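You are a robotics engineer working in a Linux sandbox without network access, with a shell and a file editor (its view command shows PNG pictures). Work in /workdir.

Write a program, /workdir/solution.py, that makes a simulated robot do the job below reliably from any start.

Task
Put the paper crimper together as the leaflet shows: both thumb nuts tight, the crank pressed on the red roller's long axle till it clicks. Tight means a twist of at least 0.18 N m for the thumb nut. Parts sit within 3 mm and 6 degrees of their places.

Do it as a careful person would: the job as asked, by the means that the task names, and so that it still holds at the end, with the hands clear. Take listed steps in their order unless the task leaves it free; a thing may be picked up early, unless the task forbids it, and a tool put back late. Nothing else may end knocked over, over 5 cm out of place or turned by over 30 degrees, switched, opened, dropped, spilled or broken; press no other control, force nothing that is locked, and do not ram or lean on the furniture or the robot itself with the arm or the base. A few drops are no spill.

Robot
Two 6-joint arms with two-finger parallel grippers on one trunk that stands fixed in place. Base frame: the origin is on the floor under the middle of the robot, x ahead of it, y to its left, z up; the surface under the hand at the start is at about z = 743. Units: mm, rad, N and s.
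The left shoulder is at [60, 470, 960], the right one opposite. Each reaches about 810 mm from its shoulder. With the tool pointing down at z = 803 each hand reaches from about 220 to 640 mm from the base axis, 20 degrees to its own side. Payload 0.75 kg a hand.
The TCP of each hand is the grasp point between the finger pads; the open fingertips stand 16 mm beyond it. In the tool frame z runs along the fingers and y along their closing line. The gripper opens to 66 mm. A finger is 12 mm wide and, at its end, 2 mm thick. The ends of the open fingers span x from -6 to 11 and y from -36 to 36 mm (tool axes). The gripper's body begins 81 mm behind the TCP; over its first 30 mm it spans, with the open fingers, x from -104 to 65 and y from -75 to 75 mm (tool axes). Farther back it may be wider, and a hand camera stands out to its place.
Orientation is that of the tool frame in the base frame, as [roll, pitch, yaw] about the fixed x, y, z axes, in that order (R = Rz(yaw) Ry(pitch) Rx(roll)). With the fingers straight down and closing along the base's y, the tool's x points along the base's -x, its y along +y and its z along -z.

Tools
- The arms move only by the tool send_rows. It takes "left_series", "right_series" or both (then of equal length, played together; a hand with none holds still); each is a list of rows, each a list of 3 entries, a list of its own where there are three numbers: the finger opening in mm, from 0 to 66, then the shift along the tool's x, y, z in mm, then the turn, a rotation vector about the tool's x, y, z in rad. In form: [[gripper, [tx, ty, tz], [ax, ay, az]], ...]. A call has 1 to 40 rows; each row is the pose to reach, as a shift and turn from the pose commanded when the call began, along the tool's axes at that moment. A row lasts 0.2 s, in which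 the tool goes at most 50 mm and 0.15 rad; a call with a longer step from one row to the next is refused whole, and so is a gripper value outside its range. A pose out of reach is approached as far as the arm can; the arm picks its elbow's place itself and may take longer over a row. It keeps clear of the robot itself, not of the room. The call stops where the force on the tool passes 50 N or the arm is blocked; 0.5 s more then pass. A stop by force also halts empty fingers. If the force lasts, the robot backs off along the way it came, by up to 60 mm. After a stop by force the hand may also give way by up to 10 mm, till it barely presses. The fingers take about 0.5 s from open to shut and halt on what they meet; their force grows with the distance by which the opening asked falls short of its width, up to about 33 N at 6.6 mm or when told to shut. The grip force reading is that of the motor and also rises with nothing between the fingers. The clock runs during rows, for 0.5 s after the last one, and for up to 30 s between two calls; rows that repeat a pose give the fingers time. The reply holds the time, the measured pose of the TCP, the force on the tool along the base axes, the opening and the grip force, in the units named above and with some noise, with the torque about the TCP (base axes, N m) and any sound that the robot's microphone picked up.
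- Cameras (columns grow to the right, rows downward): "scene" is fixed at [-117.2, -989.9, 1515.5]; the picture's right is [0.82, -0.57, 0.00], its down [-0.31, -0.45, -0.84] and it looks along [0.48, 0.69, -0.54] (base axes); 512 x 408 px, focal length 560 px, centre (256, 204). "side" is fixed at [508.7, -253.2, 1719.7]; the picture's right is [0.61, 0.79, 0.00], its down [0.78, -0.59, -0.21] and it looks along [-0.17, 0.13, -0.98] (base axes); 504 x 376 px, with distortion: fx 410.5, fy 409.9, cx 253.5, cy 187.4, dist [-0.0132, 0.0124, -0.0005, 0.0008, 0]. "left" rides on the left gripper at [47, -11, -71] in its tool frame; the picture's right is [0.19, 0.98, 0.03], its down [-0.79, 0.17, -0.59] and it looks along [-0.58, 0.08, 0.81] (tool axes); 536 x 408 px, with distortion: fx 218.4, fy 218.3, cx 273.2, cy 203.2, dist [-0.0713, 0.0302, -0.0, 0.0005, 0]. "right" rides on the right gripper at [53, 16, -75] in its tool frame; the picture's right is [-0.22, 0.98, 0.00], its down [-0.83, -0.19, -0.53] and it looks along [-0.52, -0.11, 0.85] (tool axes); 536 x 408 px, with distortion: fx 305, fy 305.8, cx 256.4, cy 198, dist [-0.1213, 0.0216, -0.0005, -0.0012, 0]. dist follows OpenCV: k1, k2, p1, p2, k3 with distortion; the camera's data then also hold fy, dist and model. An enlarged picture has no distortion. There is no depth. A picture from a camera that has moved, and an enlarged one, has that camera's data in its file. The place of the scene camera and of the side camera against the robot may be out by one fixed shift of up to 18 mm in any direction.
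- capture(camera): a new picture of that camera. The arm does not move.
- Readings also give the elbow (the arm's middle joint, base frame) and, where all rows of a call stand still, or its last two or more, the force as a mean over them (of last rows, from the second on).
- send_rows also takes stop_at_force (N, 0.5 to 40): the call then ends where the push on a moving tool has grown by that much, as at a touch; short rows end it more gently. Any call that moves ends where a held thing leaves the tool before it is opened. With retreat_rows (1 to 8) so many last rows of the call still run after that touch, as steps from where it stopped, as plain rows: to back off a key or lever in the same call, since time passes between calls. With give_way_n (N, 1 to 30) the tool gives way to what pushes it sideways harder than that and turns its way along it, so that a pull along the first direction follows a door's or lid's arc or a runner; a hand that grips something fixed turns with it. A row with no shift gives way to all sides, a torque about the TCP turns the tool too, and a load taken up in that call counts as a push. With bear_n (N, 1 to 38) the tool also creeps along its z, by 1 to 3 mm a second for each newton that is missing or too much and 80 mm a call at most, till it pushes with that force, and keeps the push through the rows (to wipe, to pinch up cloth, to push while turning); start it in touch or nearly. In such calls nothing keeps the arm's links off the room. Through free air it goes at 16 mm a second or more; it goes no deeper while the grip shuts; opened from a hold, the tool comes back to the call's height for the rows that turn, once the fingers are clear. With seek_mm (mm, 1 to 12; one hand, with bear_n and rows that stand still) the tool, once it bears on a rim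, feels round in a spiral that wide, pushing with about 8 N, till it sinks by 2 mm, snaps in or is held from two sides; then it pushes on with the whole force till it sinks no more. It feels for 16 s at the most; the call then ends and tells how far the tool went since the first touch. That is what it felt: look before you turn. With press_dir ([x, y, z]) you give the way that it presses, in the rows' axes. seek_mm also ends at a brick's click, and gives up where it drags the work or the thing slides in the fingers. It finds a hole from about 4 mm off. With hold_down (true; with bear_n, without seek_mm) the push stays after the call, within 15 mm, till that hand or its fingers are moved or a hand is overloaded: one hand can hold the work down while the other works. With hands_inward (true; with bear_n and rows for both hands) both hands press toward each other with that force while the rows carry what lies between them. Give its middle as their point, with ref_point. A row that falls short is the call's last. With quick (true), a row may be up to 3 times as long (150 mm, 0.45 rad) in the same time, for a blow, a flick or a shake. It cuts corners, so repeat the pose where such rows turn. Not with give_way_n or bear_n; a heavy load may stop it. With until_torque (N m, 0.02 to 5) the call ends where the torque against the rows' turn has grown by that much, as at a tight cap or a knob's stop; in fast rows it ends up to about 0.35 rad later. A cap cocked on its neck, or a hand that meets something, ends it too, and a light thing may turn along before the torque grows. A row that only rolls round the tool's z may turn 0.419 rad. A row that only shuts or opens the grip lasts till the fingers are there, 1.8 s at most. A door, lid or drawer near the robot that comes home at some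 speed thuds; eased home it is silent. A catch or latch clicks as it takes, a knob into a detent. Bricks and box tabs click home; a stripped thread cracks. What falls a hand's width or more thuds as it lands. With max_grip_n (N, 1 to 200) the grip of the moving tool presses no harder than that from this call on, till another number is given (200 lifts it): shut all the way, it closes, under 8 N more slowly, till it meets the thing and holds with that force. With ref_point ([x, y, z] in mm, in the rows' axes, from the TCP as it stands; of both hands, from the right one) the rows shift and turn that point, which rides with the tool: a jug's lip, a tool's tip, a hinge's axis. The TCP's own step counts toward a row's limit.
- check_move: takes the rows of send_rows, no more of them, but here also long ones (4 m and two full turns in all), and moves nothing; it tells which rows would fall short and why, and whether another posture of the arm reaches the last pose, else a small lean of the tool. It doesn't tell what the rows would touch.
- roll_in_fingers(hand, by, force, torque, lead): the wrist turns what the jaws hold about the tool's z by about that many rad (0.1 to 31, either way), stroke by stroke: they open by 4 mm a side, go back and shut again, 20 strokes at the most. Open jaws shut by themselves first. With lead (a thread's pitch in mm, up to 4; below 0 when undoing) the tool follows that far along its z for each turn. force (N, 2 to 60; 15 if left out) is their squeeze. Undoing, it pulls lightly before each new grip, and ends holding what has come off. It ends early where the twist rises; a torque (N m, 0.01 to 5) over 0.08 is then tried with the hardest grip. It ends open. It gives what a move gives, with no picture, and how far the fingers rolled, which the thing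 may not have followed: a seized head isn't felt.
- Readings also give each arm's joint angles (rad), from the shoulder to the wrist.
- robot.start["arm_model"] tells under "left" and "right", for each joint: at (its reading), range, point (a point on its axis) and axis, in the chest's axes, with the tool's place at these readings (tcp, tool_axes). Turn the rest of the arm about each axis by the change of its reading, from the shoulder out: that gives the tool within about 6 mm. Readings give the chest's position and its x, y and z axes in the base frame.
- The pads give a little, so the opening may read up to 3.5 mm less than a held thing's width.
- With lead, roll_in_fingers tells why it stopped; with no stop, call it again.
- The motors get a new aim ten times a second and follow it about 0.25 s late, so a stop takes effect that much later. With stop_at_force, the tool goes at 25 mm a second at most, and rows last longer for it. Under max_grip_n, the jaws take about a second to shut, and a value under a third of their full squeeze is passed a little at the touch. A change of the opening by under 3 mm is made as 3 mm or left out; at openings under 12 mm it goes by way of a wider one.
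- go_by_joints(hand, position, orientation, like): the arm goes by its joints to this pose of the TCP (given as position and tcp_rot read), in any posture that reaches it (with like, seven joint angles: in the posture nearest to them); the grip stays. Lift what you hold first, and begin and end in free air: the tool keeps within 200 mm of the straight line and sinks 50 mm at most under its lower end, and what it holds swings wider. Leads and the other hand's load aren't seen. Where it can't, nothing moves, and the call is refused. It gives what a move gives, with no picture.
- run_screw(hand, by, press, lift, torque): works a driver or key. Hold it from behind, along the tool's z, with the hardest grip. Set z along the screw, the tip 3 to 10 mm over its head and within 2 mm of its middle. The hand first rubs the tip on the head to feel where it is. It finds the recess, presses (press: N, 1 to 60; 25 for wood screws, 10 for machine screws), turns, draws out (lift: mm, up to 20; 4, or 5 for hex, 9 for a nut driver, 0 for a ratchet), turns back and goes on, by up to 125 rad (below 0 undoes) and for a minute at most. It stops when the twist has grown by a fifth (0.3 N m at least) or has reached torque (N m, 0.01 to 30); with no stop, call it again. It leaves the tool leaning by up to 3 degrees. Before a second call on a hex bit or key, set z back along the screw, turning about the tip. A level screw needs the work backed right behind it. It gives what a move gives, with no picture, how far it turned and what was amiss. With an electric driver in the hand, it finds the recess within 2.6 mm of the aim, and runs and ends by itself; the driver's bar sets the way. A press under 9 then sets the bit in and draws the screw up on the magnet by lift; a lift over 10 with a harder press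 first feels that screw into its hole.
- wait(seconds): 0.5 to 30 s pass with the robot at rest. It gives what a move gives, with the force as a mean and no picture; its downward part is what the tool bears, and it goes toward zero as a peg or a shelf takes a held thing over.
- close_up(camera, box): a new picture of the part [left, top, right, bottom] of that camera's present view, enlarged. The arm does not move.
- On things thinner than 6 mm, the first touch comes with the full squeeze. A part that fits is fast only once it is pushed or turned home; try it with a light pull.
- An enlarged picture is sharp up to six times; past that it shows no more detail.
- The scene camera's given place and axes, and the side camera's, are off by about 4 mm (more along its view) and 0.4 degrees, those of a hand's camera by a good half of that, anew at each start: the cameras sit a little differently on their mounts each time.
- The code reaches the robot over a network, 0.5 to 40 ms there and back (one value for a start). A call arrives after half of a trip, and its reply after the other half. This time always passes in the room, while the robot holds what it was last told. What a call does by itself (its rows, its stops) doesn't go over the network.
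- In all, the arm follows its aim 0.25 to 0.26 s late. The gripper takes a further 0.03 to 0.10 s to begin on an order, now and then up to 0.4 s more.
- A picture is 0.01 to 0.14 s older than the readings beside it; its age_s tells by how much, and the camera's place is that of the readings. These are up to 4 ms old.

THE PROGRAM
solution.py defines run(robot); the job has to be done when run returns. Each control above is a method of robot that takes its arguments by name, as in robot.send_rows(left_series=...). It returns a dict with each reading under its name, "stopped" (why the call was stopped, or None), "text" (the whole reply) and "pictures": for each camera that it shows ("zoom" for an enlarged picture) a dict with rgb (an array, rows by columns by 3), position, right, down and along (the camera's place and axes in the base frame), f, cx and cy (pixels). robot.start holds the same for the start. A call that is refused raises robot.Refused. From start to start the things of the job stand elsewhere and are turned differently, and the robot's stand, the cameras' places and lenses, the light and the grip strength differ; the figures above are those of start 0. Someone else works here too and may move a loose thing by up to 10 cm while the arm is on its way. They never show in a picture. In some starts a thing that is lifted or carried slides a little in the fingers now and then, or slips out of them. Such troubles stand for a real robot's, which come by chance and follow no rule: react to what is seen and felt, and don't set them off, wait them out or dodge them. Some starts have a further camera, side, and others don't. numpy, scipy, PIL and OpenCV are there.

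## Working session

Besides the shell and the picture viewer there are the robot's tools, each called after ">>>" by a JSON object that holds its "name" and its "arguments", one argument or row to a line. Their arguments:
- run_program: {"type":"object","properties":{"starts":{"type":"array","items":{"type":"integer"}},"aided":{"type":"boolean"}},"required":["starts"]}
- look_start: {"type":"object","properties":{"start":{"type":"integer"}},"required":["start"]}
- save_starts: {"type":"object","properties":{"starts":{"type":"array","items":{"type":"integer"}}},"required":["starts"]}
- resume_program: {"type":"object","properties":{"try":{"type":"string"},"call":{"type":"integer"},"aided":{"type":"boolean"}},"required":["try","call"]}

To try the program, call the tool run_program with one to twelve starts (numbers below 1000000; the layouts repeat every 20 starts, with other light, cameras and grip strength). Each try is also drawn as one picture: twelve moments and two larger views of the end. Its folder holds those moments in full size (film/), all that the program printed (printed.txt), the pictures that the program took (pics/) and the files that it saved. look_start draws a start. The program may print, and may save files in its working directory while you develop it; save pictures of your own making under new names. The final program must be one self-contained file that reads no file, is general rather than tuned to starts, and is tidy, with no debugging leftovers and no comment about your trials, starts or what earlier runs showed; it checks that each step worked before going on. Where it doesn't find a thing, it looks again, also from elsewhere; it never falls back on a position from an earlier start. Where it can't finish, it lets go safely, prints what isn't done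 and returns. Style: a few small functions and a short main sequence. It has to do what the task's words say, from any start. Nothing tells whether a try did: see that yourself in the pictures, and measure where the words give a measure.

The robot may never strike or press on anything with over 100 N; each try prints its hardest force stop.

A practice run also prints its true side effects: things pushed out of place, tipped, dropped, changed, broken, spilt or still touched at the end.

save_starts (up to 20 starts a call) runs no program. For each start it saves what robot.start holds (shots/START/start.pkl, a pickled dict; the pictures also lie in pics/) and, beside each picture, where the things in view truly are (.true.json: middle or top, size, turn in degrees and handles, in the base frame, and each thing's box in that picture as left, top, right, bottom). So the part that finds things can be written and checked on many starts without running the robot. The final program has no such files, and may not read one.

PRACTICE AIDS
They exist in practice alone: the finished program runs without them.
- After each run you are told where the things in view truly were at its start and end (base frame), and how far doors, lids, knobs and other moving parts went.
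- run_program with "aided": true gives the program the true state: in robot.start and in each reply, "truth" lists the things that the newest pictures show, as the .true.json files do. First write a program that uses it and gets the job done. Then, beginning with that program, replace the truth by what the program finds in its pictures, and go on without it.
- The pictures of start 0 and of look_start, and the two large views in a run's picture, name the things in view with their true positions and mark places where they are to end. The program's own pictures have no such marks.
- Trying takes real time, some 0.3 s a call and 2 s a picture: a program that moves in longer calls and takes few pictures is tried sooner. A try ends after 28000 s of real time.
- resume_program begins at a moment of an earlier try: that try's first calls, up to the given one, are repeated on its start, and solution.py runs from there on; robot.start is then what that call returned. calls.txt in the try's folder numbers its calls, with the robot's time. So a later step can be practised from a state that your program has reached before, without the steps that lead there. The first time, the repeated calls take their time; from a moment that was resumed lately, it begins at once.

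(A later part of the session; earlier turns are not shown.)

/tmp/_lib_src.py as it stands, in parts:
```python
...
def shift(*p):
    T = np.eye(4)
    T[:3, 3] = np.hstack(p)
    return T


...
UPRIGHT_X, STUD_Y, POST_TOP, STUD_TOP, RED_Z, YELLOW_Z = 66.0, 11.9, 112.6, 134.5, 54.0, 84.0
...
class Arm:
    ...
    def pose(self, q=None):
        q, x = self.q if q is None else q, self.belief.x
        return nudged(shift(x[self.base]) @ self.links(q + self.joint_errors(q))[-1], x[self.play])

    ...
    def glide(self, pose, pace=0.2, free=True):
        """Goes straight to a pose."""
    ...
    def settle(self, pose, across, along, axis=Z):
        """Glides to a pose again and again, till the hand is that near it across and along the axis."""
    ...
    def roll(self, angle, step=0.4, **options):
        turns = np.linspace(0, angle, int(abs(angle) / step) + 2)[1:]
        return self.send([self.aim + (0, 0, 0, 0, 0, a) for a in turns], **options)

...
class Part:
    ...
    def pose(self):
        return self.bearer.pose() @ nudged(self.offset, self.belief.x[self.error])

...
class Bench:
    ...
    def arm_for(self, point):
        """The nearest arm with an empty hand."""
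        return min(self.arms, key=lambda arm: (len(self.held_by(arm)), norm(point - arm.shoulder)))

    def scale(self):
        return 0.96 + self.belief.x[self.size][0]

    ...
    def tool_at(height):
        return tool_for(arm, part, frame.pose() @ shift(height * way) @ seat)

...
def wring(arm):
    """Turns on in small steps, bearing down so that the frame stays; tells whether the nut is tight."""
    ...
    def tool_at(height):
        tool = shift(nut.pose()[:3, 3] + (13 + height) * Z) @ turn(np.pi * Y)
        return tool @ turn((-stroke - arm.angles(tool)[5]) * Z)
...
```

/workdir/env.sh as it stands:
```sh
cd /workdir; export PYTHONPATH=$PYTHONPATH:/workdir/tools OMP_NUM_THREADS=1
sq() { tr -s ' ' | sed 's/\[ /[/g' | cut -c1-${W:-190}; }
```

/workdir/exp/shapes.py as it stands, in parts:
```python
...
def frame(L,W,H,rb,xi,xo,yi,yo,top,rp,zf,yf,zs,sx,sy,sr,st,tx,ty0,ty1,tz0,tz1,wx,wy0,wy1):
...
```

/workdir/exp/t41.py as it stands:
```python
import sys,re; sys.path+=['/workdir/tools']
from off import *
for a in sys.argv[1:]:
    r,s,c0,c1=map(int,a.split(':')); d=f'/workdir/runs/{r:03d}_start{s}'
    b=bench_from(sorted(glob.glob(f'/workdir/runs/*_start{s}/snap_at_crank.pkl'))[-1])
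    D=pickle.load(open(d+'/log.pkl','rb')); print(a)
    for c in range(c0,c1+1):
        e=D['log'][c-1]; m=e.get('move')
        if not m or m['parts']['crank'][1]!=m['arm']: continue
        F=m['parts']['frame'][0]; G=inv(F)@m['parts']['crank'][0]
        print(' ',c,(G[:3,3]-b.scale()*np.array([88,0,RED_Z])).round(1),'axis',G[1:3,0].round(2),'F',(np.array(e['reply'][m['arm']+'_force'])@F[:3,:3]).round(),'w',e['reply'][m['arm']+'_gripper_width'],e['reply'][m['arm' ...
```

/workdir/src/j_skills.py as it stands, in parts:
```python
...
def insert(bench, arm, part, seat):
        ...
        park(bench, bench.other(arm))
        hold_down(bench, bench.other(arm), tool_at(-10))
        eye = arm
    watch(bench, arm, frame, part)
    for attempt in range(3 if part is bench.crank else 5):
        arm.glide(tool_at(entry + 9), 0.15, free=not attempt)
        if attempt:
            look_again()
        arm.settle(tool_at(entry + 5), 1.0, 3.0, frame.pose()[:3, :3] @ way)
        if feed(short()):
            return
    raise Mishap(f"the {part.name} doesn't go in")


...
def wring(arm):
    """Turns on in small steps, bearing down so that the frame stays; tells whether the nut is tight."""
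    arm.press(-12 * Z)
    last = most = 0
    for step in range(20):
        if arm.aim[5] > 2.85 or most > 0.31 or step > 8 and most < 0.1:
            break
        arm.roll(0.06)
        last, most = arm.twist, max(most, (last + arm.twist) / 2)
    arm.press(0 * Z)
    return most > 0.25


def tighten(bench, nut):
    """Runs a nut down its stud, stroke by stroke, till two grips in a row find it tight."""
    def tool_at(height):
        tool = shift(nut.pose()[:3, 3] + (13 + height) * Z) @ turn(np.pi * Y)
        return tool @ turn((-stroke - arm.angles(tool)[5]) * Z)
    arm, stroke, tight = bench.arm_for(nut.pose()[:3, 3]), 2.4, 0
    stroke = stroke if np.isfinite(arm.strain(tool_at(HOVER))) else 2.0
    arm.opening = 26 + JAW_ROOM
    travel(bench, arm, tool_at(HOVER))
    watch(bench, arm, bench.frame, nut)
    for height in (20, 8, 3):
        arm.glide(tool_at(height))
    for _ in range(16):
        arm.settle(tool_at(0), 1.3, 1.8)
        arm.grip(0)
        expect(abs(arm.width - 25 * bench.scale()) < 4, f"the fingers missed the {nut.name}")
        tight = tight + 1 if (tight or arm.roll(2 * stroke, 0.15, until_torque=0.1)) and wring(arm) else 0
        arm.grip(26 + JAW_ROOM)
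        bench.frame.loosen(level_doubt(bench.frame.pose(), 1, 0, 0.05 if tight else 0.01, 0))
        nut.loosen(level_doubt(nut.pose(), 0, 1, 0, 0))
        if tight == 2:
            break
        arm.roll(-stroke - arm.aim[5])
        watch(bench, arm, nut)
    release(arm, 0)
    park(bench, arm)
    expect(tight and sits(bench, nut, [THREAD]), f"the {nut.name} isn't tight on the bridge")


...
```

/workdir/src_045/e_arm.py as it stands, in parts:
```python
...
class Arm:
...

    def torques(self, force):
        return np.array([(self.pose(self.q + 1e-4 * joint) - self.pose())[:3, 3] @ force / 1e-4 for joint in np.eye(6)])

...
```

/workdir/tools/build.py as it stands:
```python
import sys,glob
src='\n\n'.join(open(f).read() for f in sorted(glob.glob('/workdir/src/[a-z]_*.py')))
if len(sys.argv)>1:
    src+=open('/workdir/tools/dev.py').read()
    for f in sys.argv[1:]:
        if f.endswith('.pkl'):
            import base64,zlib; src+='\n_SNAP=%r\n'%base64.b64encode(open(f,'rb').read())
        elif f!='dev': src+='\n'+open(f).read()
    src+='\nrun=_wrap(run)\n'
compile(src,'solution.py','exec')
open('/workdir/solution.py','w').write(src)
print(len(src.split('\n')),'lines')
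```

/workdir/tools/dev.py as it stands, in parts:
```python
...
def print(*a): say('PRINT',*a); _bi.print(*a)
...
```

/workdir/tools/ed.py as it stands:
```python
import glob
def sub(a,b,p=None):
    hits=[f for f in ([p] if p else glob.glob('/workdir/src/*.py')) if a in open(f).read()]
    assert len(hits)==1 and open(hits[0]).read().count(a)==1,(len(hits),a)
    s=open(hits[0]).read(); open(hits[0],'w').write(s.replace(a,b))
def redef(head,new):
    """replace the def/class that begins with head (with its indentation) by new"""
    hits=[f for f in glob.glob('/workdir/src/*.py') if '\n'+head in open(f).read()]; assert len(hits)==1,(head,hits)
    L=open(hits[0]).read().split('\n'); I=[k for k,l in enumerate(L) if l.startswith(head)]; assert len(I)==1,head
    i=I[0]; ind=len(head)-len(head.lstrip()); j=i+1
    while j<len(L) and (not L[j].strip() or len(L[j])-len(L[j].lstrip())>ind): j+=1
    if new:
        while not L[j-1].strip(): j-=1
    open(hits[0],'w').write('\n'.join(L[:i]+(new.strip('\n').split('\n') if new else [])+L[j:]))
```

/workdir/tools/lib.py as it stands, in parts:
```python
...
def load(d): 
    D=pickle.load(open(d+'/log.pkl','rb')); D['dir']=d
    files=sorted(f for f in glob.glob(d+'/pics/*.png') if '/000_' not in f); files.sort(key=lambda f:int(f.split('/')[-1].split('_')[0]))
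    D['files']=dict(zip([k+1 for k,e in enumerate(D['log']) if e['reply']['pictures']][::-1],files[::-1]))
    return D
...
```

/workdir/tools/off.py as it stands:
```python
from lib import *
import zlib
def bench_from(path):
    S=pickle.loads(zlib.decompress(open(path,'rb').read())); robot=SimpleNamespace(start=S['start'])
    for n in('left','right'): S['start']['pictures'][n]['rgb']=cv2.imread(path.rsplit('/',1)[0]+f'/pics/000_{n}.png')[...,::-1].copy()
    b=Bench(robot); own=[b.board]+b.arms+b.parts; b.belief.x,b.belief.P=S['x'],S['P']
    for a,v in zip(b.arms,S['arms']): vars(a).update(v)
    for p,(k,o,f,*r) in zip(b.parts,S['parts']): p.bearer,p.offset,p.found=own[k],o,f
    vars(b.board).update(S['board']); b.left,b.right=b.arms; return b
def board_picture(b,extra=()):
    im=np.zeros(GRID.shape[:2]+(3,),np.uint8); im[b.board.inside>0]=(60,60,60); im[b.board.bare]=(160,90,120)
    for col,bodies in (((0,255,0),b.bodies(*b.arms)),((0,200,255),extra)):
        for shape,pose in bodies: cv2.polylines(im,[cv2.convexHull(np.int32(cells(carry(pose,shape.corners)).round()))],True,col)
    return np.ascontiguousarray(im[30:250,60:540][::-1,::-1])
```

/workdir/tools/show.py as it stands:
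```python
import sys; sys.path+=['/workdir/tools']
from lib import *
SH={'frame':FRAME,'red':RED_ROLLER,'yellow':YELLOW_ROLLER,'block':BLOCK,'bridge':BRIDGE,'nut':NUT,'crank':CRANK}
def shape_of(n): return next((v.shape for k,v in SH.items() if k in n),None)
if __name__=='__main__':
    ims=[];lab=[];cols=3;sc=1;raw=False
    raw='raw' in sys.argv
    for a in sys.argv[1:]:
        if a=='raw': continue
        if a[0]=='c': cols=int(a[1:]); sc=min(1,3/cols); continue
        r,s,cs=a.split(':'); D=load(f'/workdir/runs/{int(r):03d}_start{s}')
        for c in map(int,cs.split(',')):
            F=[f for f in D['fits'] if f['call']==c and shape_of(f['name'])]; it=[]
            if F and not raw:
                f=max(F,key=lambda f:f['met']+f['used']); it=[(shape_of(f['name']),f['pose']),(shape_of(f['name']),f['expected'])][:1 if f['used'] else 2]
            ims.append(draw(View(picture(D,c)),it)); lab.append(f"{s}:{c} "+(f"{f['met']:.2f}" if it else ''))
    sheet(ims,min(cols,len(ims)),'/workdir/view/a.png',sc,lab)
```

```bash
. /workdir/env.sh; cd /workdir; W=170 tools/lg 046 1021 670 745 | cut -c1-170 | head -70; tools/ev 046 1023 | cut -c1-170 | tail -12; cat exp/t60.py
```

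```text
[670] saw nut met 0.81 shown 1.00 chi 3 off [-0.4 2.4 -0.6 -0.6 0.5 -0.5]
[671] grip 22.5
[672] roll 2.39 -0.02
[675] saw nut met 0.81 shown 1.00 chi 4 off [0.2 2.7 -0.7 -0.2 0.8 0.1]
[676] glide [1.4 -0.6 0.2 -0.2 0. 0.2] [7. -11. -2.]
[677] glide [1.1 -0.5 -1.1 -0.2 -0.2 0.] [6. -8. -1.]
[678] grip 22.6
[679] TEXT stopped in row 27 (left hand): the torque grew by the amount asked*
[680] anchor [-0.5 0.8 -0.2 0.3 0.2 0.1] [-5. 7. -1.]
[681] anchor [-0.3 0.8 -0.1 0. 0.1 -0.] [-0. 0. -1.]
[681] roll 1.36 -0.02
[683] roll 1.39 0.2
[684] roll 1.45 0.21
[685] roll 1.5 0.24
[686] roll 1.57 0.23
[687] roll 1.62 0.25
[688] roll 1.7 0.05
[689] roll 1.77 0.04
[690] roll 1.82 0.11
[691] roll 1.87 0.15
[692] roll 1.93 0.14
[693] TEXT stopped in row 1 (left hand): the held thing left the tool*
[694] anchor [0.2 -0.3 -0.1 -0. -0.1 0.] [1. -2. 4.]
[695] anchor [-0.6 0.7 -0.1 0. 0.1 0.1] [1. -0. 0.]
[695] PRINT Trouble: the left arm stopped: stopped in row 1 (left hand): the held thing left the tool; the commanded pose is now the measured one
[696] anchor [0. 0. 0. 0. 0. 0.] [1. -2. 6.]
[697] grip 0.0
[698] glide [-1.8 2.4 -10.6 0.9 0.6 0.] [-7. 10. -2.]
[699] anchor [-0.1 0. 0.3 -0. -0.1 -0.] [5. -0. 3.]
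[704] saw frame met 0.68 shown 0.54 chi 1 off [14.2 7.2 0.2 -0.2 -0. 4.]
[705] rate frame [0 27]
[707] saw frame met 0.88 shown 0.36 chi 7 off [-1.6 1.8 -0.8 0.2 -0. -0.1]
[708] rate frame [87 4]
[712] saw nut met 0.55 shown 1.00 chi 6 off [2.9 -2.6 -0.5 5.8 8.6 0.8]
[713] saw frame met 0.82 shown 0.13 chi 3 off [-0.9 0.1 -0.1 0.1 0.2 0.3]
[713] SITS second nut True let go at [0.3 -0. -0.3 -0. 0.1 -0.] seen [2.4 -2. -1.6 1.3 1.5 -0.]
[715] saw frame met 0.87 shown 0.14 chi 4 off [0.9 0.3 0.7 0.3 -0.3 0.]
[716] saw nut met 0.80 shown 1.00 chi 0 off [-2.4 -0.7 -1.5 0.4 0.1 0.4]
[717] glide [-0.8 1.3 -1. 0.3 0.2 -0.] [1. -2. 3.]
[718] glide [0.7 -0.8 0.1 0. -0.2 0.] [1. 0. 3.]
[719] glide [0.8 -1.4 0.1 -0.1 -0.1 0.1] [1. -0. 3.]
[720] glide [-0.8 -0.6 -1.8 -0.1 0.2 0.1] [6. -10. -1.]
[721] glide [-0.4 0.6 -1.9 0.3 0.1 -0.2] [-0. -2. -5.]
[722] glide [-0.4 -0.7 -0.2 -0.2 0.1 -0.1] [1. -1. -4.]
[723] grip 22.8
[724] TEXT stopped in row 3 (left hand): the torque grew by the amount asked*
[725] anchor [0.1 -0. -0. 0.1 -0. 0.1] [0. 1. -0.]
[726] anchor [-0. -0.4 0. -0.1 0. -0.] [0. -1. 0.]
[726] roll -2.25 -0.01
[728] roll -2.22 0.19
[729] roll -2.16 0.22
[730] roll -2.11 0.23
[731] roll -2.04 0.25
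[732] roll -1.98 0.22
[733] roll -1.9 0.03
[734] roll -1.85 0.07
[735] roll -1.8 0.16
[736] roll -1.73 0.07
[737] roll -1.67 0.19
[738] roll -1.62 0.12
[739] roll -1.54 -0.05
[740] roll -1.48 -0.02
[741] TEXT stopped in row 1 (left hand): the held thing left the tool*
[742] anchor [-0. -0. 0. -0.1 -0. 0.] [6. -7. 8.]
[743] anchor [0. 0. 0. 0. 0. 0.] [1. 0. 0.]
[743] PRINT Trouble: the left arm stopped: stopped in row 1 (left hand): the held thing left the tool; the commanded pose is now the measured one
[744] anchor [0. 0. 0. 0. 0. 0.] [5. -8. 7.]
[745] grip 0.0
[635] PLAN second nut right [497.2 -242 748.1] lean [-8.4 -5.2] [-4.9 8.6] seat [329 19]
[805] PLAN crank left [513.1 309.8 749.7] lean [-15.1 24.2] [28.5 -12.8] seat [323 41]
[839] TEXT : [0.9, -5.4, -2.2]
[842] MISSED False crank by left ['0.17/0.86', '0.21/0.82', '0.18/0.80']
[842] PRINT Trouble: the crank isn't where it was
[871] PLAN crank left [490.6 199.6 749.5] lean [-15.1 24.2] [28.5 -12.8] seat [323 41]
[904] TEXT : [1.2, -6.1, -2.5]| 2 (left hand): it sank and bears again, or is held from two sides*
[908] MISSED False crank by left ['0.21/0.82', '0.22/0.82', '0.24/0.77']
[908] PRINT Trouble: the crank isn't where it was
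[925] MISSED False crank by left ['0.19/0.89', '0.25/0.86', '0.17/0.79']
[937] PLAN crank left [389.7 98.3 749.5] lean [0.6 28.5] [28.5 -12.8] seat [323 40]
[971] TEXT : [8.2, -13.4, 0.1]|heard: snap| 2 (left hand): it sank and bears again, or is held from two sides*
import sys; sys.path+=['/workdir/tools']
from off import *
np.set_printoptions(suppress=True,linewidth=200,precision=3)
for a in sys.argv[1:]:
    r,s,c0,c1=map(int,a.split(':')); d=f'/workdir/runs/{r:03d}_start{s}'
    D=pickle.load(open(d+'/log.pkl','rb')); print(a)
    for c in range(c0,c1+1):
        e=D['log'][c-1]; m=e.get('move')
        if not m: continue
        if c==c0: print(m.keys())
        A=m['arm']; R=e['reply']
        print(' ',c,np.array(R[A+'_position']),np.array(R[A+'_joint angles']),R[A+'_force'],R[A+'_moment'],R[A+'_gripper_width'], (np.array(m['aim'])-m['q']).round(3) if 'aim' in m else '')
```

```bash
. /workdir/env.sh; cd /workdir; for s in 1022 1029 1025; do tools/ev 046 $s | cut -c1-170 | grep -B3 -A0 -i "trouble\|thud"; echo; done; python exp/t60.py 46:1021:682:693 | cut -c1-200; W=170 tools/lg 046 1023 822 843 | cut -c1-170
```

```text
[547] PLAN second nut right [262.2 -157.7 752.1] lean [-9.9 -0.2] [0 -9.9] seat [351 -149]
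[715] PLAN crank left [546.6 153.1 754] lean [0 -0.1] [0 -0] place [375 62]
[719] MISSED False crank by left ['0.08/1.00', '0.11/1.00', '0.11/1.00']
[719] PRINT Trouble: the crank isn't where it was

[496] PLAN second nut right [296.4 -112.8 758.2] lean [-5 -8.5] [-4.9 8.6] seat [343 18]
[689] PLAN crank left [450.3 245.5 760.5] lean [18.5 -6.2] [19.5 -13.9] seat [339 46]
[693] MISSED False crank by left ['0.03/0.51', '0.04/0.41', '0.04/0.41']
[693] PRINT Trouble: the crank isn't where it was

[277] PLAN second block right [331.3 27.3 748.2] up [1 0 -0] rough lean [-32.3 -17.5] [0 43.7] place [325 -312]
[303] PLAN second block right [325.8 -312.8 759.4] lean [0.1 -0] [0 0] seat [384 -43]
[315] MISSED False frame by right ['0.08/0.58', '0.10/0.60', '0.10/0.60']
[315] PRINT Trouble: the frame isn't where it was

46:1021:682:693
dict_keys(['arm', 'a0', 'q0', 'aims', 'q', 'tool', 'lead', 'parts'])
  682 [345.3  24.5 877.4] [ 0.997  0.726  0.     1.073  0.01   1.377 -1.354] [-0.7, 2.1, 11.5] [-0.28, -0.14, -0.03] 22.5 
  683 [345.4  24.6 877.2] [ 0.997  0.726  0.     1.073  0.012  1.377 -1.393] [3.7, -5.1, 11.3] [0.08, -0.05, 0.2] 22.3 
  684 [345.6  24.6 877.1] [ 0.997  0.726  0.     1.073  0.012  1.377 -1.449] [3.4, -4.3, 9.6] [0.04, -0.07, 0.21] 22.3 
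  685 [345.6  24.8 876.7] [ 0.995  0.728  0.     1.073  0.012  1.377 -1.506] [-0.1, -1.5, 9.9] [0.03, -0.06, 0.24] 22.3 
  686 [345.8  25.  876.5] [ 0.995  0.728  0.     1.073  0.014  1.377 -1.569] [0.8, -1.0, 9.9] [-0.04, -0.08, 0.23] 22.3 
  687 [345.9  24.9 876.4] [ 0.995  0.728  0.     1.073  0.014  1.375 -1.621] [2.4, -3.7, 8.2] [-0.08, -0.17, 0.25] 22.3 
  688 [346.6  25.  876.6] [ 0.993  0.728  0.     1.073  0.014  1.375 -1.703] [4.0, -4.6, 9.0] [0.0, -0.04, 0.05] 22.1 
  689 [347.4  24.8 876.5] [ 0.993  0.73   0.     1.072  0.01   1.375 -1.768] [1.7, -1.4, 9.3] [-0.24, -0.09, 0.04] 21.3 
  690 [348.   25.  876.5] [ 0.991  0.73   0.     1.07   0.01   1.375 -1.824] [5.0, -5.4, 8.0] [0.02, -0.02, 0.11] 21.0 
  691 [348.9  24.9 876.3] [ 0.991  0.73   0.     1.07   0.01   1.374 -1.874] [7.5, -9.3, 11.0] [0.01, -0.03, 0.15] 20.8 
  692 [349.4  24.9 876.2] [ 0.991  0.73   0.     1.07   0.01   1.372 -1.932] [4.7, -6.3, 10.2] [-0.13, -0.05, 0.14] 20.6 
[822] glide [-0.4 0.2 -1. 0.1 0.1 -0.2] [-4. 5. 2.]
[823] saw crank met 0.83 shown 0.79 chi 8 off [1. 0.3 -0.7 -0.2 -1.6 1.1]
[827] saw frame met 0.77 shown 0.20 chi 1 off [-0.4 -0.1 0.6 0. -0. 0.3]
[828] glide [1.4 -2. -3.2 -0.2 0.4 -0.1] [-0. 1. 2.]
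[829] glide [1.7 -2.2 4.1 0.3 -0.1 -0.2] [-0. -2. 14.]
[830] press [0. -0.6 0.1 -0. -0.2 -0.1] [5. -2. 24.]
[831] saw frame met 0.72 shown 0.24 chi 3 off [-0.1 -0.4 -0.3 0. 0.3 0.]
[832] saw crank met 0.62 shown 0.85 chi 1 off [-0. 0.1 0.1 0.2 0.2 -0.4]
[833] glide [0.1 1.5 -0. 0.1 0.1 -0.2] [-5. 4. 2.]
[834] glide [1. 0.7 0.3 -0. 0.2 0.2] [-3. 4. 2.]
[835] glide [0.5 0. 0.3 0. 0. 0.3] [2. -2. 1.]
[836] glide [-0.1 0.4 -1.4 0.1 0.2 0.2] [-4. 4. 2.]
[837] glide [-2. 2.4 -1.8 0.3 0.5 -0.] [-6. 8. 4.]
[838] press [0. -0.1 -0.1 -0. -0. -0.] [8. 0. 26.]
[839] TEXT the left tool went since the first touch: [0.9, -5.4, -2.2]
[840] anchor [-0.2 0.1 -0. 0. -0. 0.] [-1. 0. -1.]
[841] saw frame met 0.76 shown 0.28 chi 4 off [-1.1 0.2 -0.3 -0.1 0.3 0.2]
[842] MISSED False crank by left ['0.17/0.86', '0.21/0.82', '0.18/0.80']
[842] PRINT Trouble: the crank isn't where it was
[843] anchor [0.3 -0.1 0.3 0. 0. -0.1] [-1. 1. -1.]
```

```bash
. /workdir/env.sh; cd /workdir; python tools/show.py 46:1023:832,842,908 ; python exp/t41.py 46:1023:833:840 46:1023:897:905 46:1023:964:972 | cut -c1-170
```

```text
46:1023:833:840
  833 [25.8 -0.8  0. ] axis [-0.  0.] F [6. 2. 2.] w 15.6 33.6
  834 [20.6 -1.1  0.3] axis [0. 0.] F [5. 0. 2.] w 15.6 32.6
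  835 [20.3 -0.4  0.3] axis [0.01 0.  ] F [-3. -1.  1.] w 15.6 33.3
  836 [16.2 -0.  -1.3] axis [0. 0.] F [5. 1. 2.] w 15.6 32.8
  837 [15.7  0.5 -1.8] axis [-0.    0.01] F [10.  1.  4.] w 15.6 32.4
  839 [10.4  2.3 -4.2] axis [-0.    0.03] F [18. -1.  3.] w 14.7 32.7
46:1023:897:905
  899 [25.4 -1.  -1.5] axis [-0.  0.] F [7. 0. 2.] w 15.9 33.1
  900 [20.2  0.2 -0. ] axis [-0.  0.] F [6. 1. 1.] w 15.9 32.9
  901 [15.4 -0.3 -1.2] axis [-0.  0.] F [6. 1. 1.] w 15.9 33.2
  902 [14.8 -0.3 -1.6] axis [-0.01  0.01] F [15. -0.  9.] w 15.9 33.1
46:1023:964:972
  966 [26.   0.2 -1.3] axis [0. 0.] F [6. 2. 1.] w 15.9 33.1
  967 [21.1 -0.6  0.6] axis [0.01 0.  ] F [6. 0. 2.] w 15.9 33.0
  968 [16.7 -0.4 -0.1] axis [-0. -0.] F [6. 1. 2.] w 15.9 33.4
  969 [14.4  1.  -0.5] axis [-0.01  0.  ] F [14. -0.  7.] w 15.9 33.0
```

View /workdir/view/a.png

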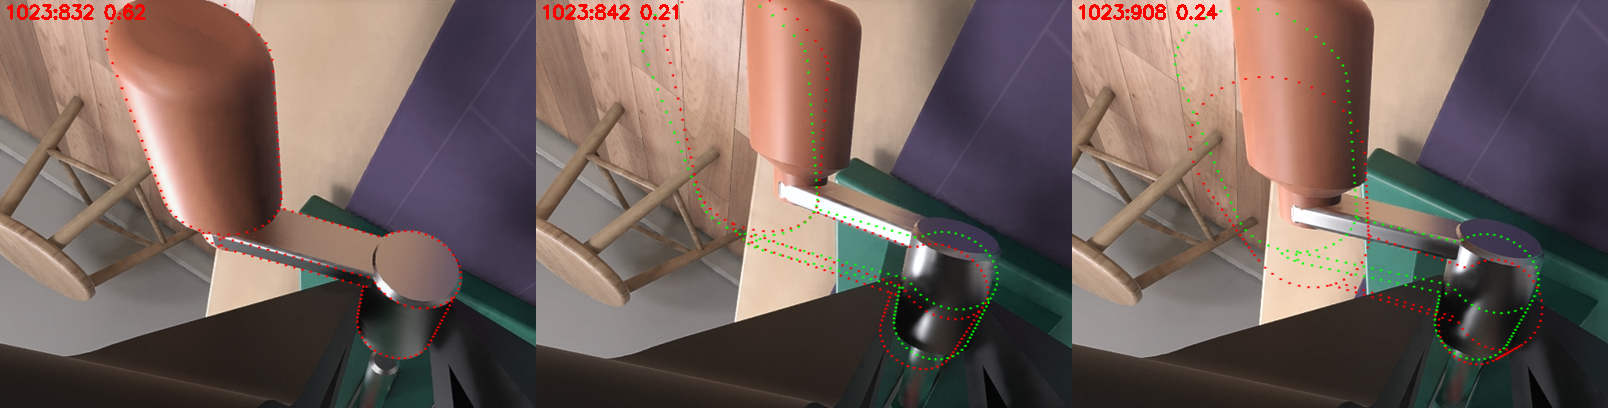

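```bash
. /workdir/env.sh; cd /workdir; cat exp/t41.py; ls exp | tail -40 | tr '\n' ' '; grep -l "seek_mm" exp/*.py
```

```text
import sys,re; sys.path+=['/workdir/tools']
from off import *
for a in sys.argv[1:]:
    r,s,c0,c1=map(int,a.split(':')); d=f'/workdir/runs/{r:03d}_start{s}'
    b=bench_from(sorted(glob.glob(f'/workdir/runs/*_start{s}/snap_at_crank.pkl'))[-1])
    D=pickle.load(open(d+'/log.pkl','rb')); print(a)
    for c in range(c0,c1+1):
        e=D['log'][c-1]; m=e.get('move')
        if not m or m['parts']['crank'][1]!=m['arm']: continue
        F=m['parts']['frame'][0]; G=inv(F)@m['parts']['crank'][0]
        print(' ',c,(G[:3,3]-b.scale()*np.array([88,0,RED_Z])).round(1),'axis',G[1:3,0].round(2),'F',(np.array(e['reply'][m['arm']+'_force'])@F[:3,:3]).round(),'w',e['reply'][m['arm']+'_gripper_width'],e['reply'][m['arm']+'_grip_force'])
t34.py t35.py t36.py t37.py t38.py t39.py t4.py t40.py t41.py t42.py t43.py t44.py t45.py t46.py t47.py t48.py t49.py t5.py t50.py t6.py t60.py t61.py t62.py t63.py t64.py t65.py t66.py t67.py t68.py t69.py t7.py t70.py t71.py t72.py t8.py t9.py tidy.py two.py vis.py weak.py exp/e9.py
exp/skills.py
exp/t34.py
exp/t42.py
```

```bash
. /workdir/env.sh; cd /workdir; cat exp/t42.py; cat > exp/t73.py <<'E'
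import sys,re; sys.path+=['/workdir/tools']
from off import *
for r in sys.argv[1:]:
  for d in sorted(glob.glob(f'/workdir/runs/{r}_start*')):
    try: b=bench_from(d+'/snap_at_crank.pkl'); L=pickle.load(open(d+'/log.pkl','rb'))['log']
    except Exception as e: continue
    def off(e):
        m=e.get('move')
        if not m or m['parts']['crank'][1]!=m['arm']: return None
        F=m['parts']['frame'][0]; G=inv(F)@m['parts']['crank'][0]
        return (G[:3,3]-b.scale()*np.array([88,0,RED_Z])).round(1)
    for c,e in enumerate(L):
        if 'seek_mm' in (e.get('args') or {}):
            prev=[o for o in map(off,L[c-8:c]) if o is not None][-3:]
            t=e['reply']['text']; m=e['move']; F=m['parts']['frame'][0]; T=inv(F)@m['tool']
            print(d[-13:],c+1,m['arm'][0],*[' '.join('%5.1f'%v for v in o)+' |' for o in prev+[off(e)]],'snap' if 'snap' in t else '-',e['reply'][m['arm']+'_gripper_width'],T[:3,2].round(1))
E
python exp/t73.py 040 041 043 046
```

```text
import sys,re; sys.path+=['/workdir/tools']
from off import *
for d in sorted(sum([glob.glob(f'/workdir/runs/{int(r):03d}_start*') for r in sys.argv[1:]],[])):
    try: D=pickle.load(open(d+'/log.pkl','rb'))
    except Exception: continue
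    for c,e in enumerate(D['log']):
        if 'seek_mm' in e['args']:
            side='left' if 'left_series' in e['args'] else 'right'
            m=[x['move'] for x in D['log'][:c] if x.get('move') and x['move']['arm']==side][-1]
            T=inv(m['parts']['frame'][0])@m['tool']
            print(d[-12:],c+1,side,'BORE' if T[0,0]<0 else 'knob','lean',(-57*T[:2,2]).round(),'q',m['q'].round(1),'snap' if 'snap' in str(e['reply'].get('heard')) else '-')Traceback (most recent call last):
  File "/workdir/exp/t73.py", line 15, in <module>
    t=e['reply']['text']; m=e['move']; F=m['parts']['frame'][0]; T=inv(F)@m['tool']
                            ~^^^^^^^^
KeyError: 'move'
```

```bash
. /workdir/env.sh; cd /workdir; cat > exp/t73.py <<'E'
import sys,re; sys.path+=['/workdir/tools']
from off import *
for r in sys.argv[1:]:
  for d in sorted(glob.glob(f'/workdir/runs/{r}_start*')):
    try: b=bench_from(d+'/snap_at_crank.pkl'); L=pickle.load(open(d+'/log.pkl','rb'))['log']
    except Exception as e: continue
    def off(e):
        m=e.get('move')
        if not m or m['parts']['crank'][1]!=m['arm']: return None
        F=m['parts']['frame'][0]; G=inv(F)@m['parts']['crank'][0]
        return (G[:3,3]-b.scale()*np.array([88+16.5,0,RED_Z])).round(1)
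    for c,e in enumerate(L):
        if 'seek_mm' in (e.get('args') or {}):
            prev=[x for x in L[c-8:c] if off(x) is not None][-3:]
            m=prev[-1]['move']; F=m['parts']['frame'][0]; T=inv(F)@m['tool']
            later=[k for k,x in enumerate(L[c:c+40]) if 'snap' in str(x['reply'].get('heard'))]
            print(d[-4:],c+1,m['arm'][0],*[' '.join('%4.1f'%v for v in off(o))+'|' for o in prev],'snap',later,(10*T[:2,2]).round())
E
python exp/t73.py 041 043 046
```

```text
t280 911 l  4.9 -0.1 -0.4|  0.3  0.2  0.8| -3.4  0.1  0.1| snap [0] [-5. -0.]
t281 775 l  4.9 -0.0  0.0|  0.9 -1.1 -0.8| -0.6 -1.7 -1.0| snap [] [-5.  2.]
t281 787 l  4.9 -0.6  0.5|  0.8 -0.6 -1.2| -0.3 -0.9 -2.1| snap [] [-5.  2.]
t281 799 l  5.3  0.8  0.2|  1.0  0.1 -1.7|  0.1  0.3 -2.9| snap [33] [-4.  2.]
t282 755 l  4.2 -0.5  0.6|  0.6  0.2 -0.5| -1.9  0.5 -0.1| snap [0] [-5.  2.]
t283 766 l  4.9  0.2  0.2|  0.1  0.4 -0.6| -2.2  0.5 -0.3| snap [0] [-5.  2.]
t286 814 l  5.1 -0.0 -0.7|  1.1 -0.5  0.1| -0.0 -1.4 -2.1| snap [] [-5.  2.]
t286 882 l  5.4  0.3  0.3|  1.8  0.5 -0.6| -2.1  0.5 -0.1| snap [] [-5.  2.]
t286 1011 l  5.4  1.0  0.1|  0.7 -0.2  0.6| -3.2 -0.2 -0.1| snap [36] [-5.  2.]
t287 728 l  5.2  0.4 -0.7|  0.3  0.3  0.6| -4.3  0.5 -0.6| snap [0] [-5.  2.]
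t288 732 l  4.1 -0.3  0.5| -0.1  0.1  0.6| -2.4 -0.2 -0.5| snap [0] [-5. -2.]
t290 784 l  5.2  0.7  0.5|  1.1  0.1 -0.3| -2.0  0.7 -0.5| snap [0] [-5. -0.]
t293 860 l  4.5  0.5 -0.5| -0.6 -0.0  0.2| -1.6 -0.2 -1.0| snap [9] [-5.  2.]
t297 801 l  5.9  0.8 -0.1|  0.5 -0.0  0.7| -2.5  0.4 -0.1| snap [37] [-5.  2.]
t298 837 l  4.4  0.1  0.3|  0.6  0.4  0.1| -2.9  0.3 -0.3| snap [0] [-5. -0.]
t299 705 l  5.3  0.1  0.4|  1.7 -1.1 -0.7| -1.3 -0.8 -1.1| snap [0] [-5.  2.]
1005 808 l  5.2  0.3 -0.0|  1.6  1.4 -1.0|  0.1  1.1 -1.2| snap [0] [-5.  2.]
1011 762 l  5.6 -0.1 -0.1|  1.1 -0.7 -0.2|  0.3 -0.8 -1.6| snap [] [-5.  2.]
1011 775 l  4.1  0.1  0.8|  0.5 -0.5 -1.1| -0.3 -0.9 -2.3| snap [] [-4.  3.]
1011 842 l  4.3  0.2 -0.5|  1.1 -0.2 -0.1| -0.1 -1.2 -0.7| snap [0] [-5.  2.]
1016 787 r  4.2  0.4  0.4|  0.7 -0.2  0.6| -0.4 -0.8  0.2| snap [0] [-5. -4.]
1020 768 l  5.4  0.4 -0.3| -0.1 -0.1 -0.1| -2.9 -0.3  0.0| snap [0] [-5.  2.]
1021 883 l  5.3  0.8 -0.5|  0.9 -0.1 -0.5| -3.4 -0.0 -0.3| snap [0] [-5.  2.]
1022 808 l  4.5  0.4  0.4|  1.1 -0.9  0.6| -1.4 -0.2 -0.1| snap [0] [-5.  2.]
1023 839 l  4.8 -0.4  0.3|  0.7 -0.0 -1.3|  0.2  0.5 -1.8| snap [] [-5.  3.]
1023 904 l  4.8  0.2 -0.0| -0.1 -0.3 -1.2| -0.6 -0.3 -1.6| snap [] [-5.  2.]
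1023 971 l  5.6 -0.6  0.6|  1.2 -0.4 -0.1| -1.1  1.0 -0.5| snap [0] [-5.  2.]
1024 719 l  4.4 -0.6  0.7|  0.4  1.1 -1.9| -0.2  0.6 -2.7| snap [] [-5.  2.]
1024 731 l  5.0 -0.3 -0.1|  1.4 -1.1 -1.4| -1.0 -1.6 -2.6| snap [] [-4.  3.]
1024 743 l  5.0 -0.4  0.4|  0.3  1.1  0.3| -1.8  0.2 -0.6| snap [36] [-4.  3.]
1025 766 l  5.5 -0.1  0.1|  1.2  0.0 -0.6| -2.2 -0.3 -0.1| snap [0] [-5.  2.]
1026 816 l  5.0 -0.9  0.1|  0.3 -0.3 -0.2| -3.0  0.3 -0.1| snap [0] [-5.  2.]
1027 685 l  6.6  0.7  0.5|  1.4  0.3  0.2| -2.1  0.2 -0.6| snap [0] [-5.  2.]
1028 726 l  5.4  0.9 -0.5|  1.1  0.2 -0.7| -3.7  0.7 -0.9| snap [0] [-5. -2.]
1029 763 l  4.5 -0.0  0.1|  0.7  0.2 -0.1| -2.5  0.2 -0.4| snap [0] [-3.  2.]
1035 812 l  4.9  0.0 -0.6|  0.1 -0.6 -0.5| -0.6 -0.4 -1.7| snap [0] [-5.  2.]
1036 1252 l  5.7  0.5 -0.9|  1.9 -0.3  0.6| -1.9 -0.4 -0.8| snap [0] [-4.  2.]
```

```bash
. /workdir/env.sh; cd /workdir; W=170 tools/lg 046 1021 480 848 | grep "grip\|TEXT\|saw nut" | cut -c1-100 | awk '{printf "%s; ", $0} END{print ""}' | sed 's/stopped in row//g; s/the torque grew by the amount asked/TQ/g; s/saw nut met//g; s/shown//g' | cut -c1-4000; python tools/show.py 46:1021:675,716,764
```

```text
[482]  0.67  0.71 chi 0 off [-0.8 0.3 0.7 -0.1 -0.4 -0.2]; [492]  0.86  1.00 chi 1 off [0.6 -1.6 2. -1.8 -0.2 1.]; [496]  0.83  1.00 chi 1 off [0.5 0.8 1.9 1.1 -1. -0.5]; [501] grip 22.8; [505]  0.85  1.00 chi 3 off [1.9 0.5 2.1 1.2 -0.8 1.4]; [506] grip 22.9; [510]  0.84  1.00 chi 2 off [1.6 0.1 0.6 0.5 0. -0.8]; [512] grip 22.9; [516]  0.84  1.00 chi 5 off [2.7 -1.4 -0.1 0.3 -0. -0.8]; [520] grip 23.1; [524]  0.84  1.00 chi 1 off [0.6 0.6 -0.9 0.8 -0.3 -0.8]; [528] grip 22.8; [532]  0.86  1.00 chi 2 off [0.9 0.8 -1.3 0.6 -0.3 -0.6]; [535] grip 22.5; [539]  0.86  1.00 chi 5 off [2.7 -0.5 -0.8 0.9 -0.4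 0.1]; [541] grip 22.3; [545]  0.86  1.00 chi 4 off [2.4 0.3 -0.6 1.3 -0.6 -0.]; [547] grip 22.5; [548] TEXT  26 (right hand): TQ*; [561]  0.85  1.00 chi 1 off [1. -0.6 -0.7 1.5 0.1 -1.4]; [564] grip 22.6; [580]  0.85  1.00 chi 1 off [1.8 0.3 3.7 0.6 -0.6 0.6]; [583]  0.82  1.00 chi 0 off [-1. -0.5 1.4 -0.4 0.4 -7.]; [584]  0.82  1.00 chi 0 off [0. 0. 2.6 -0.3 0.7 0.]; [586]  0.82  1.00 chi 1 off [0.4 -1.7 1.3 -0.8 0.3 -9.6]; [588]  0.82  1.00 chi 1 off [-2. -0.1 0.7 -0. 0.5 7.8]; [590]  0.81  1.00 chi 4 off [-0.3 -0.6 0.9 -0.1 0.2 0.4]; [594] grip 22.6; [597]  0.81  0.72 chi 0 off [0.1 0.2 -0.3 0.9 -0.8 0.]; [603]  0.90  0.76 chi 2 off [1.5 0.5 -0.1 0.2 0.1 -0.]; [605]  0.87  0.72 chi 0 off [-0.3 -0.1 0.1 0.8 -0.4 -0.]; [612]  0.86  0.72 chi 0 off [1.2 1. 0.8 -0.5 0.1 -0.5]; [615]  0.83  0.72 chi 0 off [0.8 0.7 1. -0.4 0.4 -0.2]; [625]  0.86  1.00 chi 1 off [-0.1 1. 3. 2.2 -0.7 -0.2]; [629]  0.84  1.00 chi 2 off [-0.7 -0.5 3. -0.9 0.6 0.2]; [633] grip 22.5; [637]  0.84  1.00 chi 3 off [-1.9 0.2 2.5 -0.9 2.5 -0.2]; [640] grip 22.3; [644]  0.84  1.00 chi 5 off [0.6 1.2 2. -1.2 2.4 0.3]; [646] grip 22.3; [650]  0.83  1.00 chi 4 off [0.5 2.6 -1.3 -0.5 0.8 0.3]; [653] grip 22.5; [657]  0.83  1.00 chi 2 off [-0.4 0.9 -2. -0.2 1. -0.5]; [660] grip 22.6; [664]  0.85  1.00 chi 2 off [-1. -0.1 -1.8 -0. 0.8 -0.8]; [666] grip 22.9; [670]  0.81  1.00 chi 3 off [-0.4 2.4 -0.6 -0.6 0.5 -0.5]; [671] grip 22.5; [675]  0.81  1.00 chi 4 off [0.2 2.7 -0.7 -0.2 0.8 0.1]; [678] grip 22.6; [679] TEXT  27 (left hand): TQ*; [693] TEXT  1 (left hand): the held thing left the tool*; [697] grip 0.0; [712]  0.55  1.00 chi 6 off [2.9 -2.6 -0.5 5.8 8.6 0.8]; [716]  0.80  1.00 chi 0 off [-2.4 -0.7 -1.5 0.4 0.1 0.4]; [723] grip 22.8; [724] TEXT  3 (left hand): TQ*; [741] TEXT  1 (left hand): the held thing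 left the tool*; [745] grip 0.0; [757]  0.88  1.00 chi 1 off [-1.1 3.2 0.6 2. 0.2 0.5]; [761]  0.80  1.00 chi 15 off [-1.8 -0.8 -0.9 0.1 -0. 0.9]; [766] grip 22.9; [767] TEXT  2 (left hand): TQ*; [782]  0.84  1.00 chi 1 off [0.2 -0.2 -1.8 0. 1.3 0.6]; [785] grip 22.5; [798]  0.81  1.00 chi 1 off [0.5 -1.8 3. -1.3 0.5 -0.5]; [804]  0.81  1.00 chi 1 off [0.6 1.2 2. 1.4 -0.6 -0.6]; [810] grip 22.9; [811] TEXT  3 (right hand): TQ*; [820]  0.86  1.00 chi 1 off [0.3 0.9 2.6 0.8 -0.2 -0.8]; [825] grip 22.9; [841]  0.87  1.00 chi 1 off [-1.5 -3. 2.9 -1.2 0.8 -0.1]; Traceback (most recent call last):
  File "/workdir/tools/show.py", line 16, in <module>
    ims.append(draw(View(picture(D,c)),it)); lab.append(f"{s}:{c} "+(f"{f['met']:.2f}" if it else ''))
                         ~~~~~~~^^^^^
  File "/workdir/tools/lib.py", line 34, in picture
    p=dict(list(D['log'][call-1]['reply']['pictures'].values())[0]); p['rgb']=cv2.imread(D['files'][call])[...,::-1]; return p
           ~~~~~~~~~~~~~~~~~~~~~~~~~~~~~~~~~~~~~~~~~~~~~~~~~~~~^^^
IndexError: list index out of range
```

```bash
. /workdir/env.sh; cd /workdir; python tools/show.py 46:1021:675,782,561; grep -n "def nut_shape" -A8 src/b_shapes.py; grep -n "FINGERTIP" src/b_shapes.py; grep -n "def finger_solids" -A8 src/b_shapes.py
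```

```text
144:def nut_shape():
145-    return Shape([lathe(BLACK, 2, ((-2.5, 12.2), (-1.8, 12.9), (6.3, 12.9), (7, 12.2)), sides=40),
146-                  lathe(BLACK, 2, ((-7, 8), (-1, 8))), lathe(HOLE, 2, ((-7.1, 3.4), (7.1, 3.4)))], 1.5, 0.5)
147-
148-
149-def crank_shape():
150-    """The origin is the hub's middle; its bore opens to -x and the knob stands off along y."""
151-    knob = ((13, 5), (15.6, 9), (37.5, 9), (40, 6.5))
152-    hub = [lathe(STEEL, 0, ((-10, 9), (10.3, 9))), lathe(HOLE, 0, ((-10.1, 4.1), (-9, 4.1)), sides=16)]
112:FINGERTIP = (16.0, (-2.0, 8.0), (0.0, 1.7))
165:    fingers = finger_solids(width, (FINGERTIP, (-50, (-26, 22), (5, 31)), (-78, (-26, 22), (5, 31))))
157:def finger_solids(width, profile):
158-    """Both fingers; profile lists places along the tool's z with their spans in x and, from the opening, in y."""
159-    return [(BLACK, np.array([(x, side * (width / 2 + y), z) for z, xs, ys in profile for x in xs for y in ys]))
160-            for side in (-1, 1)]
161-
162-
163-@lru_cache
164-def hand_shape(width, camera):
165-    fingers = finger_solids(width, (FINGERTIP, (-50, (-26, 22), (5, 31)), (-78, (-26, 22), (5, 31))))
```

View /workdir/view/a.png

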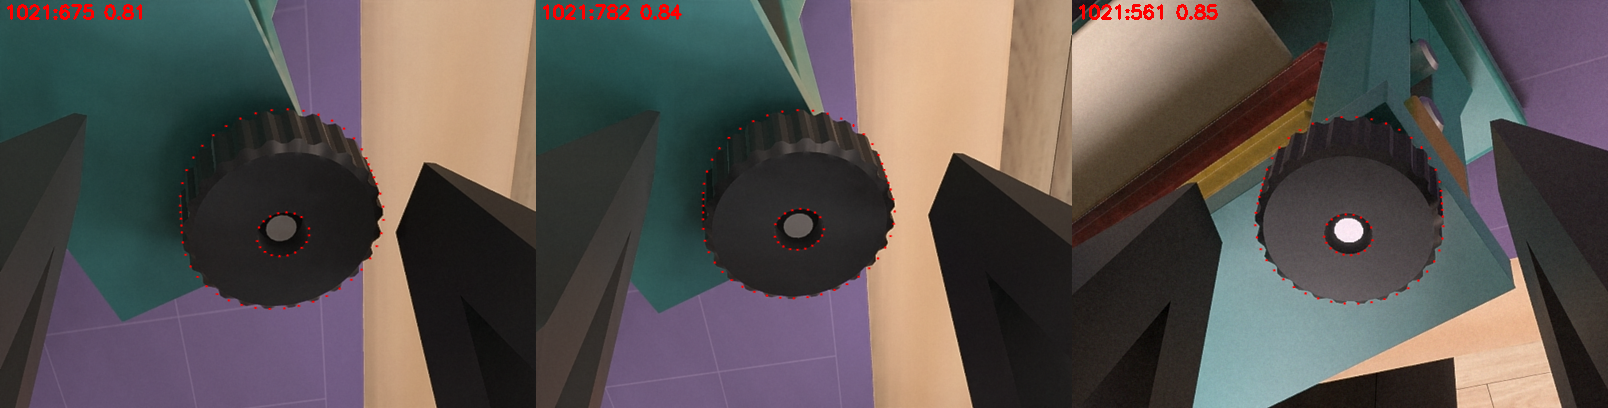

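```bash
. /workdir/env.sh; cd /workdir; cp -r src src_046; python - <<'E'
import sys; sys.path+=['/workdir/tools']
from ed import *
sub("if arm.aim[5] > 2.85 or most > 0.31 or step > 8 and most < 0.1:","if arm.aim[5] > 2.85 or most > min(0.31, last + 0.15) or step > 8 and most < 0.1:")
sub("arm, stroke, tight = bench.arm_for(nut.pose()[:3, 3]), 2.4, 0","arm, stroke, snug, tight = bench.arm_for(nut.pose()[:3, 3]), 2.4, False, 0")
sub("arm.settle(tool_at(0), 1.3, 1.8)","arm.settle(tool_at(0) @ shift(-2 * snug * X), 1.3, 1.8)  # The pads hold best beside the wrist's axis.")
sub("        tight = tight + 1 if (tight or arm.roll(2 * stroke, 0.15, until_torque=0.1)) and wring(arm) else 0\n","""        snug = tight > 0 or arm.roll(2 * stroke, 0.15, until_torque=0.1)
        tight = tight + 1 if snug and wring(arm) else 0
""")
sub('''    def torques(self, force):''','''    def close_in(self, pose, across, axis):
        """Comes up to a pose along the axis, always from the same side, till the hand arrives that near the axis."""
        for _ in range(6):
            self.glide(pose, 0.1)
            if norm(np.cross((self.pose() - pose)[:3, 3], axis)) < across:
                return
            self.glide(shift(5 * axis) @ pose, free=False)

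    def torques(self, force):''')
sub('''        arm.settle(tool_at(entry + 5), 1.0, 3.0, frame.pose()[:3, :3] @ way)
''','''        arm.settle(tool_at(entry + 5), 1.0, 3.0, frame.pose()[:3, :3] @ way)
        if part is bench.crank:
            arm.close_in(tool_at(entry + 1.2), 0.7, frame.pose()[:3, 0])
''')
E
cat exp/res.py; for s in 1023 1024; do tools/lg 046 $s | grep "SNAP.*crank"; done;  tools/lg 046 1021 | grep "SNAP.*nut"; for s in 281 286; do tools/lg 041 $s | grep "SNAP.*crank"; done; tools/lg 043 1011 | grep "SNAP.*crank"; python tools/build.py exp/res.py runs/046_start1023/snap_at_crank.pkl
```

```text
_G['tries']=4
def run(robot):
    bench,_=restore(robot)
    to_do=[p for p in [bench.red, bench.yellow, *bench.blocks, bench.bridge, *bench.nuts, bench.crank] if p.bearer is not bench.frame]
    for _ in range(_G.get('steps',1)):
        persist(bench, fit_next, to_do); to_do.pop(0)
        if not to_do: break
    park(bench,*bench.arms)
[798] SNAP at_crank 798
[648] SNAP at_crank 648
[414] SNAP at_firstnut 414
[581] SNAP at_secondnut 581
[733] SNAP at_crank 733
[752] SNAP at_crank 752
[720] SNAP at_crank 720
1985 lines
```

>>> {"name": "resume_program", "arguments": {
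  "try": "046_start1023",
  "call": 798
}}

```text
start 1023: the program ran to its end; ended at 1296 s after 68 calls; force stops 0; side effects: none; picture: runs/047_start1023/film.png
truly, at the start (base frame, mm): crimper frame middle [362.0, 81.0, 804.0], turned 104.0 degrees; red fluted roller middle [303.0, 250.0, 755.0], turned 21.0 degrees; yellow fluted roller middle [383.0, 280.0, 755.0], turned 14.0 degrees; bearing block middle [516.0, -163.0, 752.0], turned 123.0 degrees; bearing block middle [454.0, -239.0, 752.0], turned -59.0 degrees; top bridge middle [593.0, -142.0, 752.0], turned 91.0 degrees; thumb nut middle [369.0, -182.0, 747.0], turned 125.0 degrees; thumb nut middle [490.0, -243.0, 747.0], turned 105.0 degrees; hand crank middle [487.0, 311.0, 749.0], turned -148.0 degrees; purple project board middle [440.0, 62.0, 740.0], turned -75.0 degrees; crimper leaflet middle [763.0, 90.0, 865.0], turned -77.0 degrees
truly, at the end (base frame, mm): crimper frame middle [360.0, -31.0, 804.0], turned 120.0 degrees; red fluted roller middle [355.0, -23.0, 791.0], turned 30.0 degrees; yellow fluted roller middle [359.0, -31.0, 819.0], turned 30.0 degrees; bearing block middle [391.0, -84.0, 835.0], turned 120.0 degrees; bearing block middle [328.0, 23.0, 835.0], turned -60.0 degrees; top bridge middle [360.0, -30.0, 851.0], turned 120.0 degrees; thumb nut middle [401.0, -79.0, 862.0], turned -134.0 degrees; thumb nut middle [319.0, 17.0, 862.0], turned -134.0 degrees; hand crank middle [298.0, 44.0, 795.0], turned -150.0 degrees
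```

```bash
. /workdir/env.sh; cd /workdir; python exp/t41.py 47:1023:30:62 | cut -c1-100; tools/ev 047 1023 | cut -c1-150; python tools/build.py exp/res.py runs/046_start1024/snap_at_crank.pkl
```

```text
[7] PLAN crank left [513.3 310 749.7] lean [-15.1 24.2] [28.5 -12.8] seat [323 41]
[47] TEXT : [0.6, -1.7, 0.7]|heard: snap| 2 (left hand): it sank and bears again, or is held from two sides*
1985 lines[ WARN:0@0.214] global loadsave.cpp:275 findDecoder imread_('/workdir/runs/047_start1023/pics/000_left.png'): can't open/read file: check file path/integrity
Traceback (most recent call last):
  File "/workdir/exp/t41.py", line 5, in <module>
    b=bench_from(sorted(glob.glob(f'/workdir/runs/*_start{s}/snap_at_crank.pkl'))[-1])
  File "/workdir/tools/off.py", line 5, in bench_from
    for n in('left','right'): S['start']['pictures'][n]['rgb']=cv2.imread(path.rsplit('/',1)[0]+f'/pics/000_{n}.png')[...,::-1].copy()
                                                               ~~~~~~~~~~~~~~~~~~~~~~~~~~~~~~~~~~~~~~~~~~~~~~~~~~~~~~^^^^^^^^^^
TypeError: 'NoneType' object is not subscriptable
```

>>> {"name": "resume_program", "arguments": {
  "try": "046_start1024",
  "call": 648
}}

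```text
start 1024: the program ran to its end; ended at 1183 s after 113 calls; force stops 0; side effects: none; picture: runs/048_start1024/film.png
truly, at the start (base frame, mm): crimper frame middle [424.0, 5.0, 805.0], turned -133.0 degrees; red fluted roller middle [356.0, 230.0, 755.0], turned 7.0 degrees; yellow fluted roller middle [442.0, 241.0, 755.0], turned 0.0 degrees; bearing block middle [461.0, -88.0, 753.0], turned 12.0 degrees; bearing block middle [561.0, -2.0, 753.0], turned 61.0 degrees; top bridge middle [544.0, -208.0, 752.0], turned -89.0 degrees; thumb nut middle [445.0, -293.0, 747.0], turned -79.0 degrees; thumb nut middle [406.0, -294.0, 747.0], turned -144.0 degrees; hand crank middle [555.0, 225.0, 749.0], turned 24.0 degrees; purple project board middle [445.0, 11.0, 740.0], turned -89.0 degrees
truly, at the end (base frame, mm): crimper frame middle [349.0, -19.0, 805.0], turned 102.0 degrees; red fluted roller middle [348.0, -10.0, 792.0], turned 11.0 degrees; yellow fluted roller middle [349.0, -19.0, 821.0], turned 12.0 degrees; bearing block middle [362.0, -80.0, 836.0], turned -78.0 degrees; bearing block middle [337.0, 43.0, 836.0], turned 102.0 degrees; top bridge middle [350.0, -18.0, 853.0], turned -78.0 degrees; thumb nut middle [373.0, -78.0, 864.0], turned 13.0 degrees; thumb nut middle [325.0, 41.0, 864.0], turned -48.0 degrees; hand crank middle [315.0, 73.0, 796.0], turned -169.0 degrees
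```

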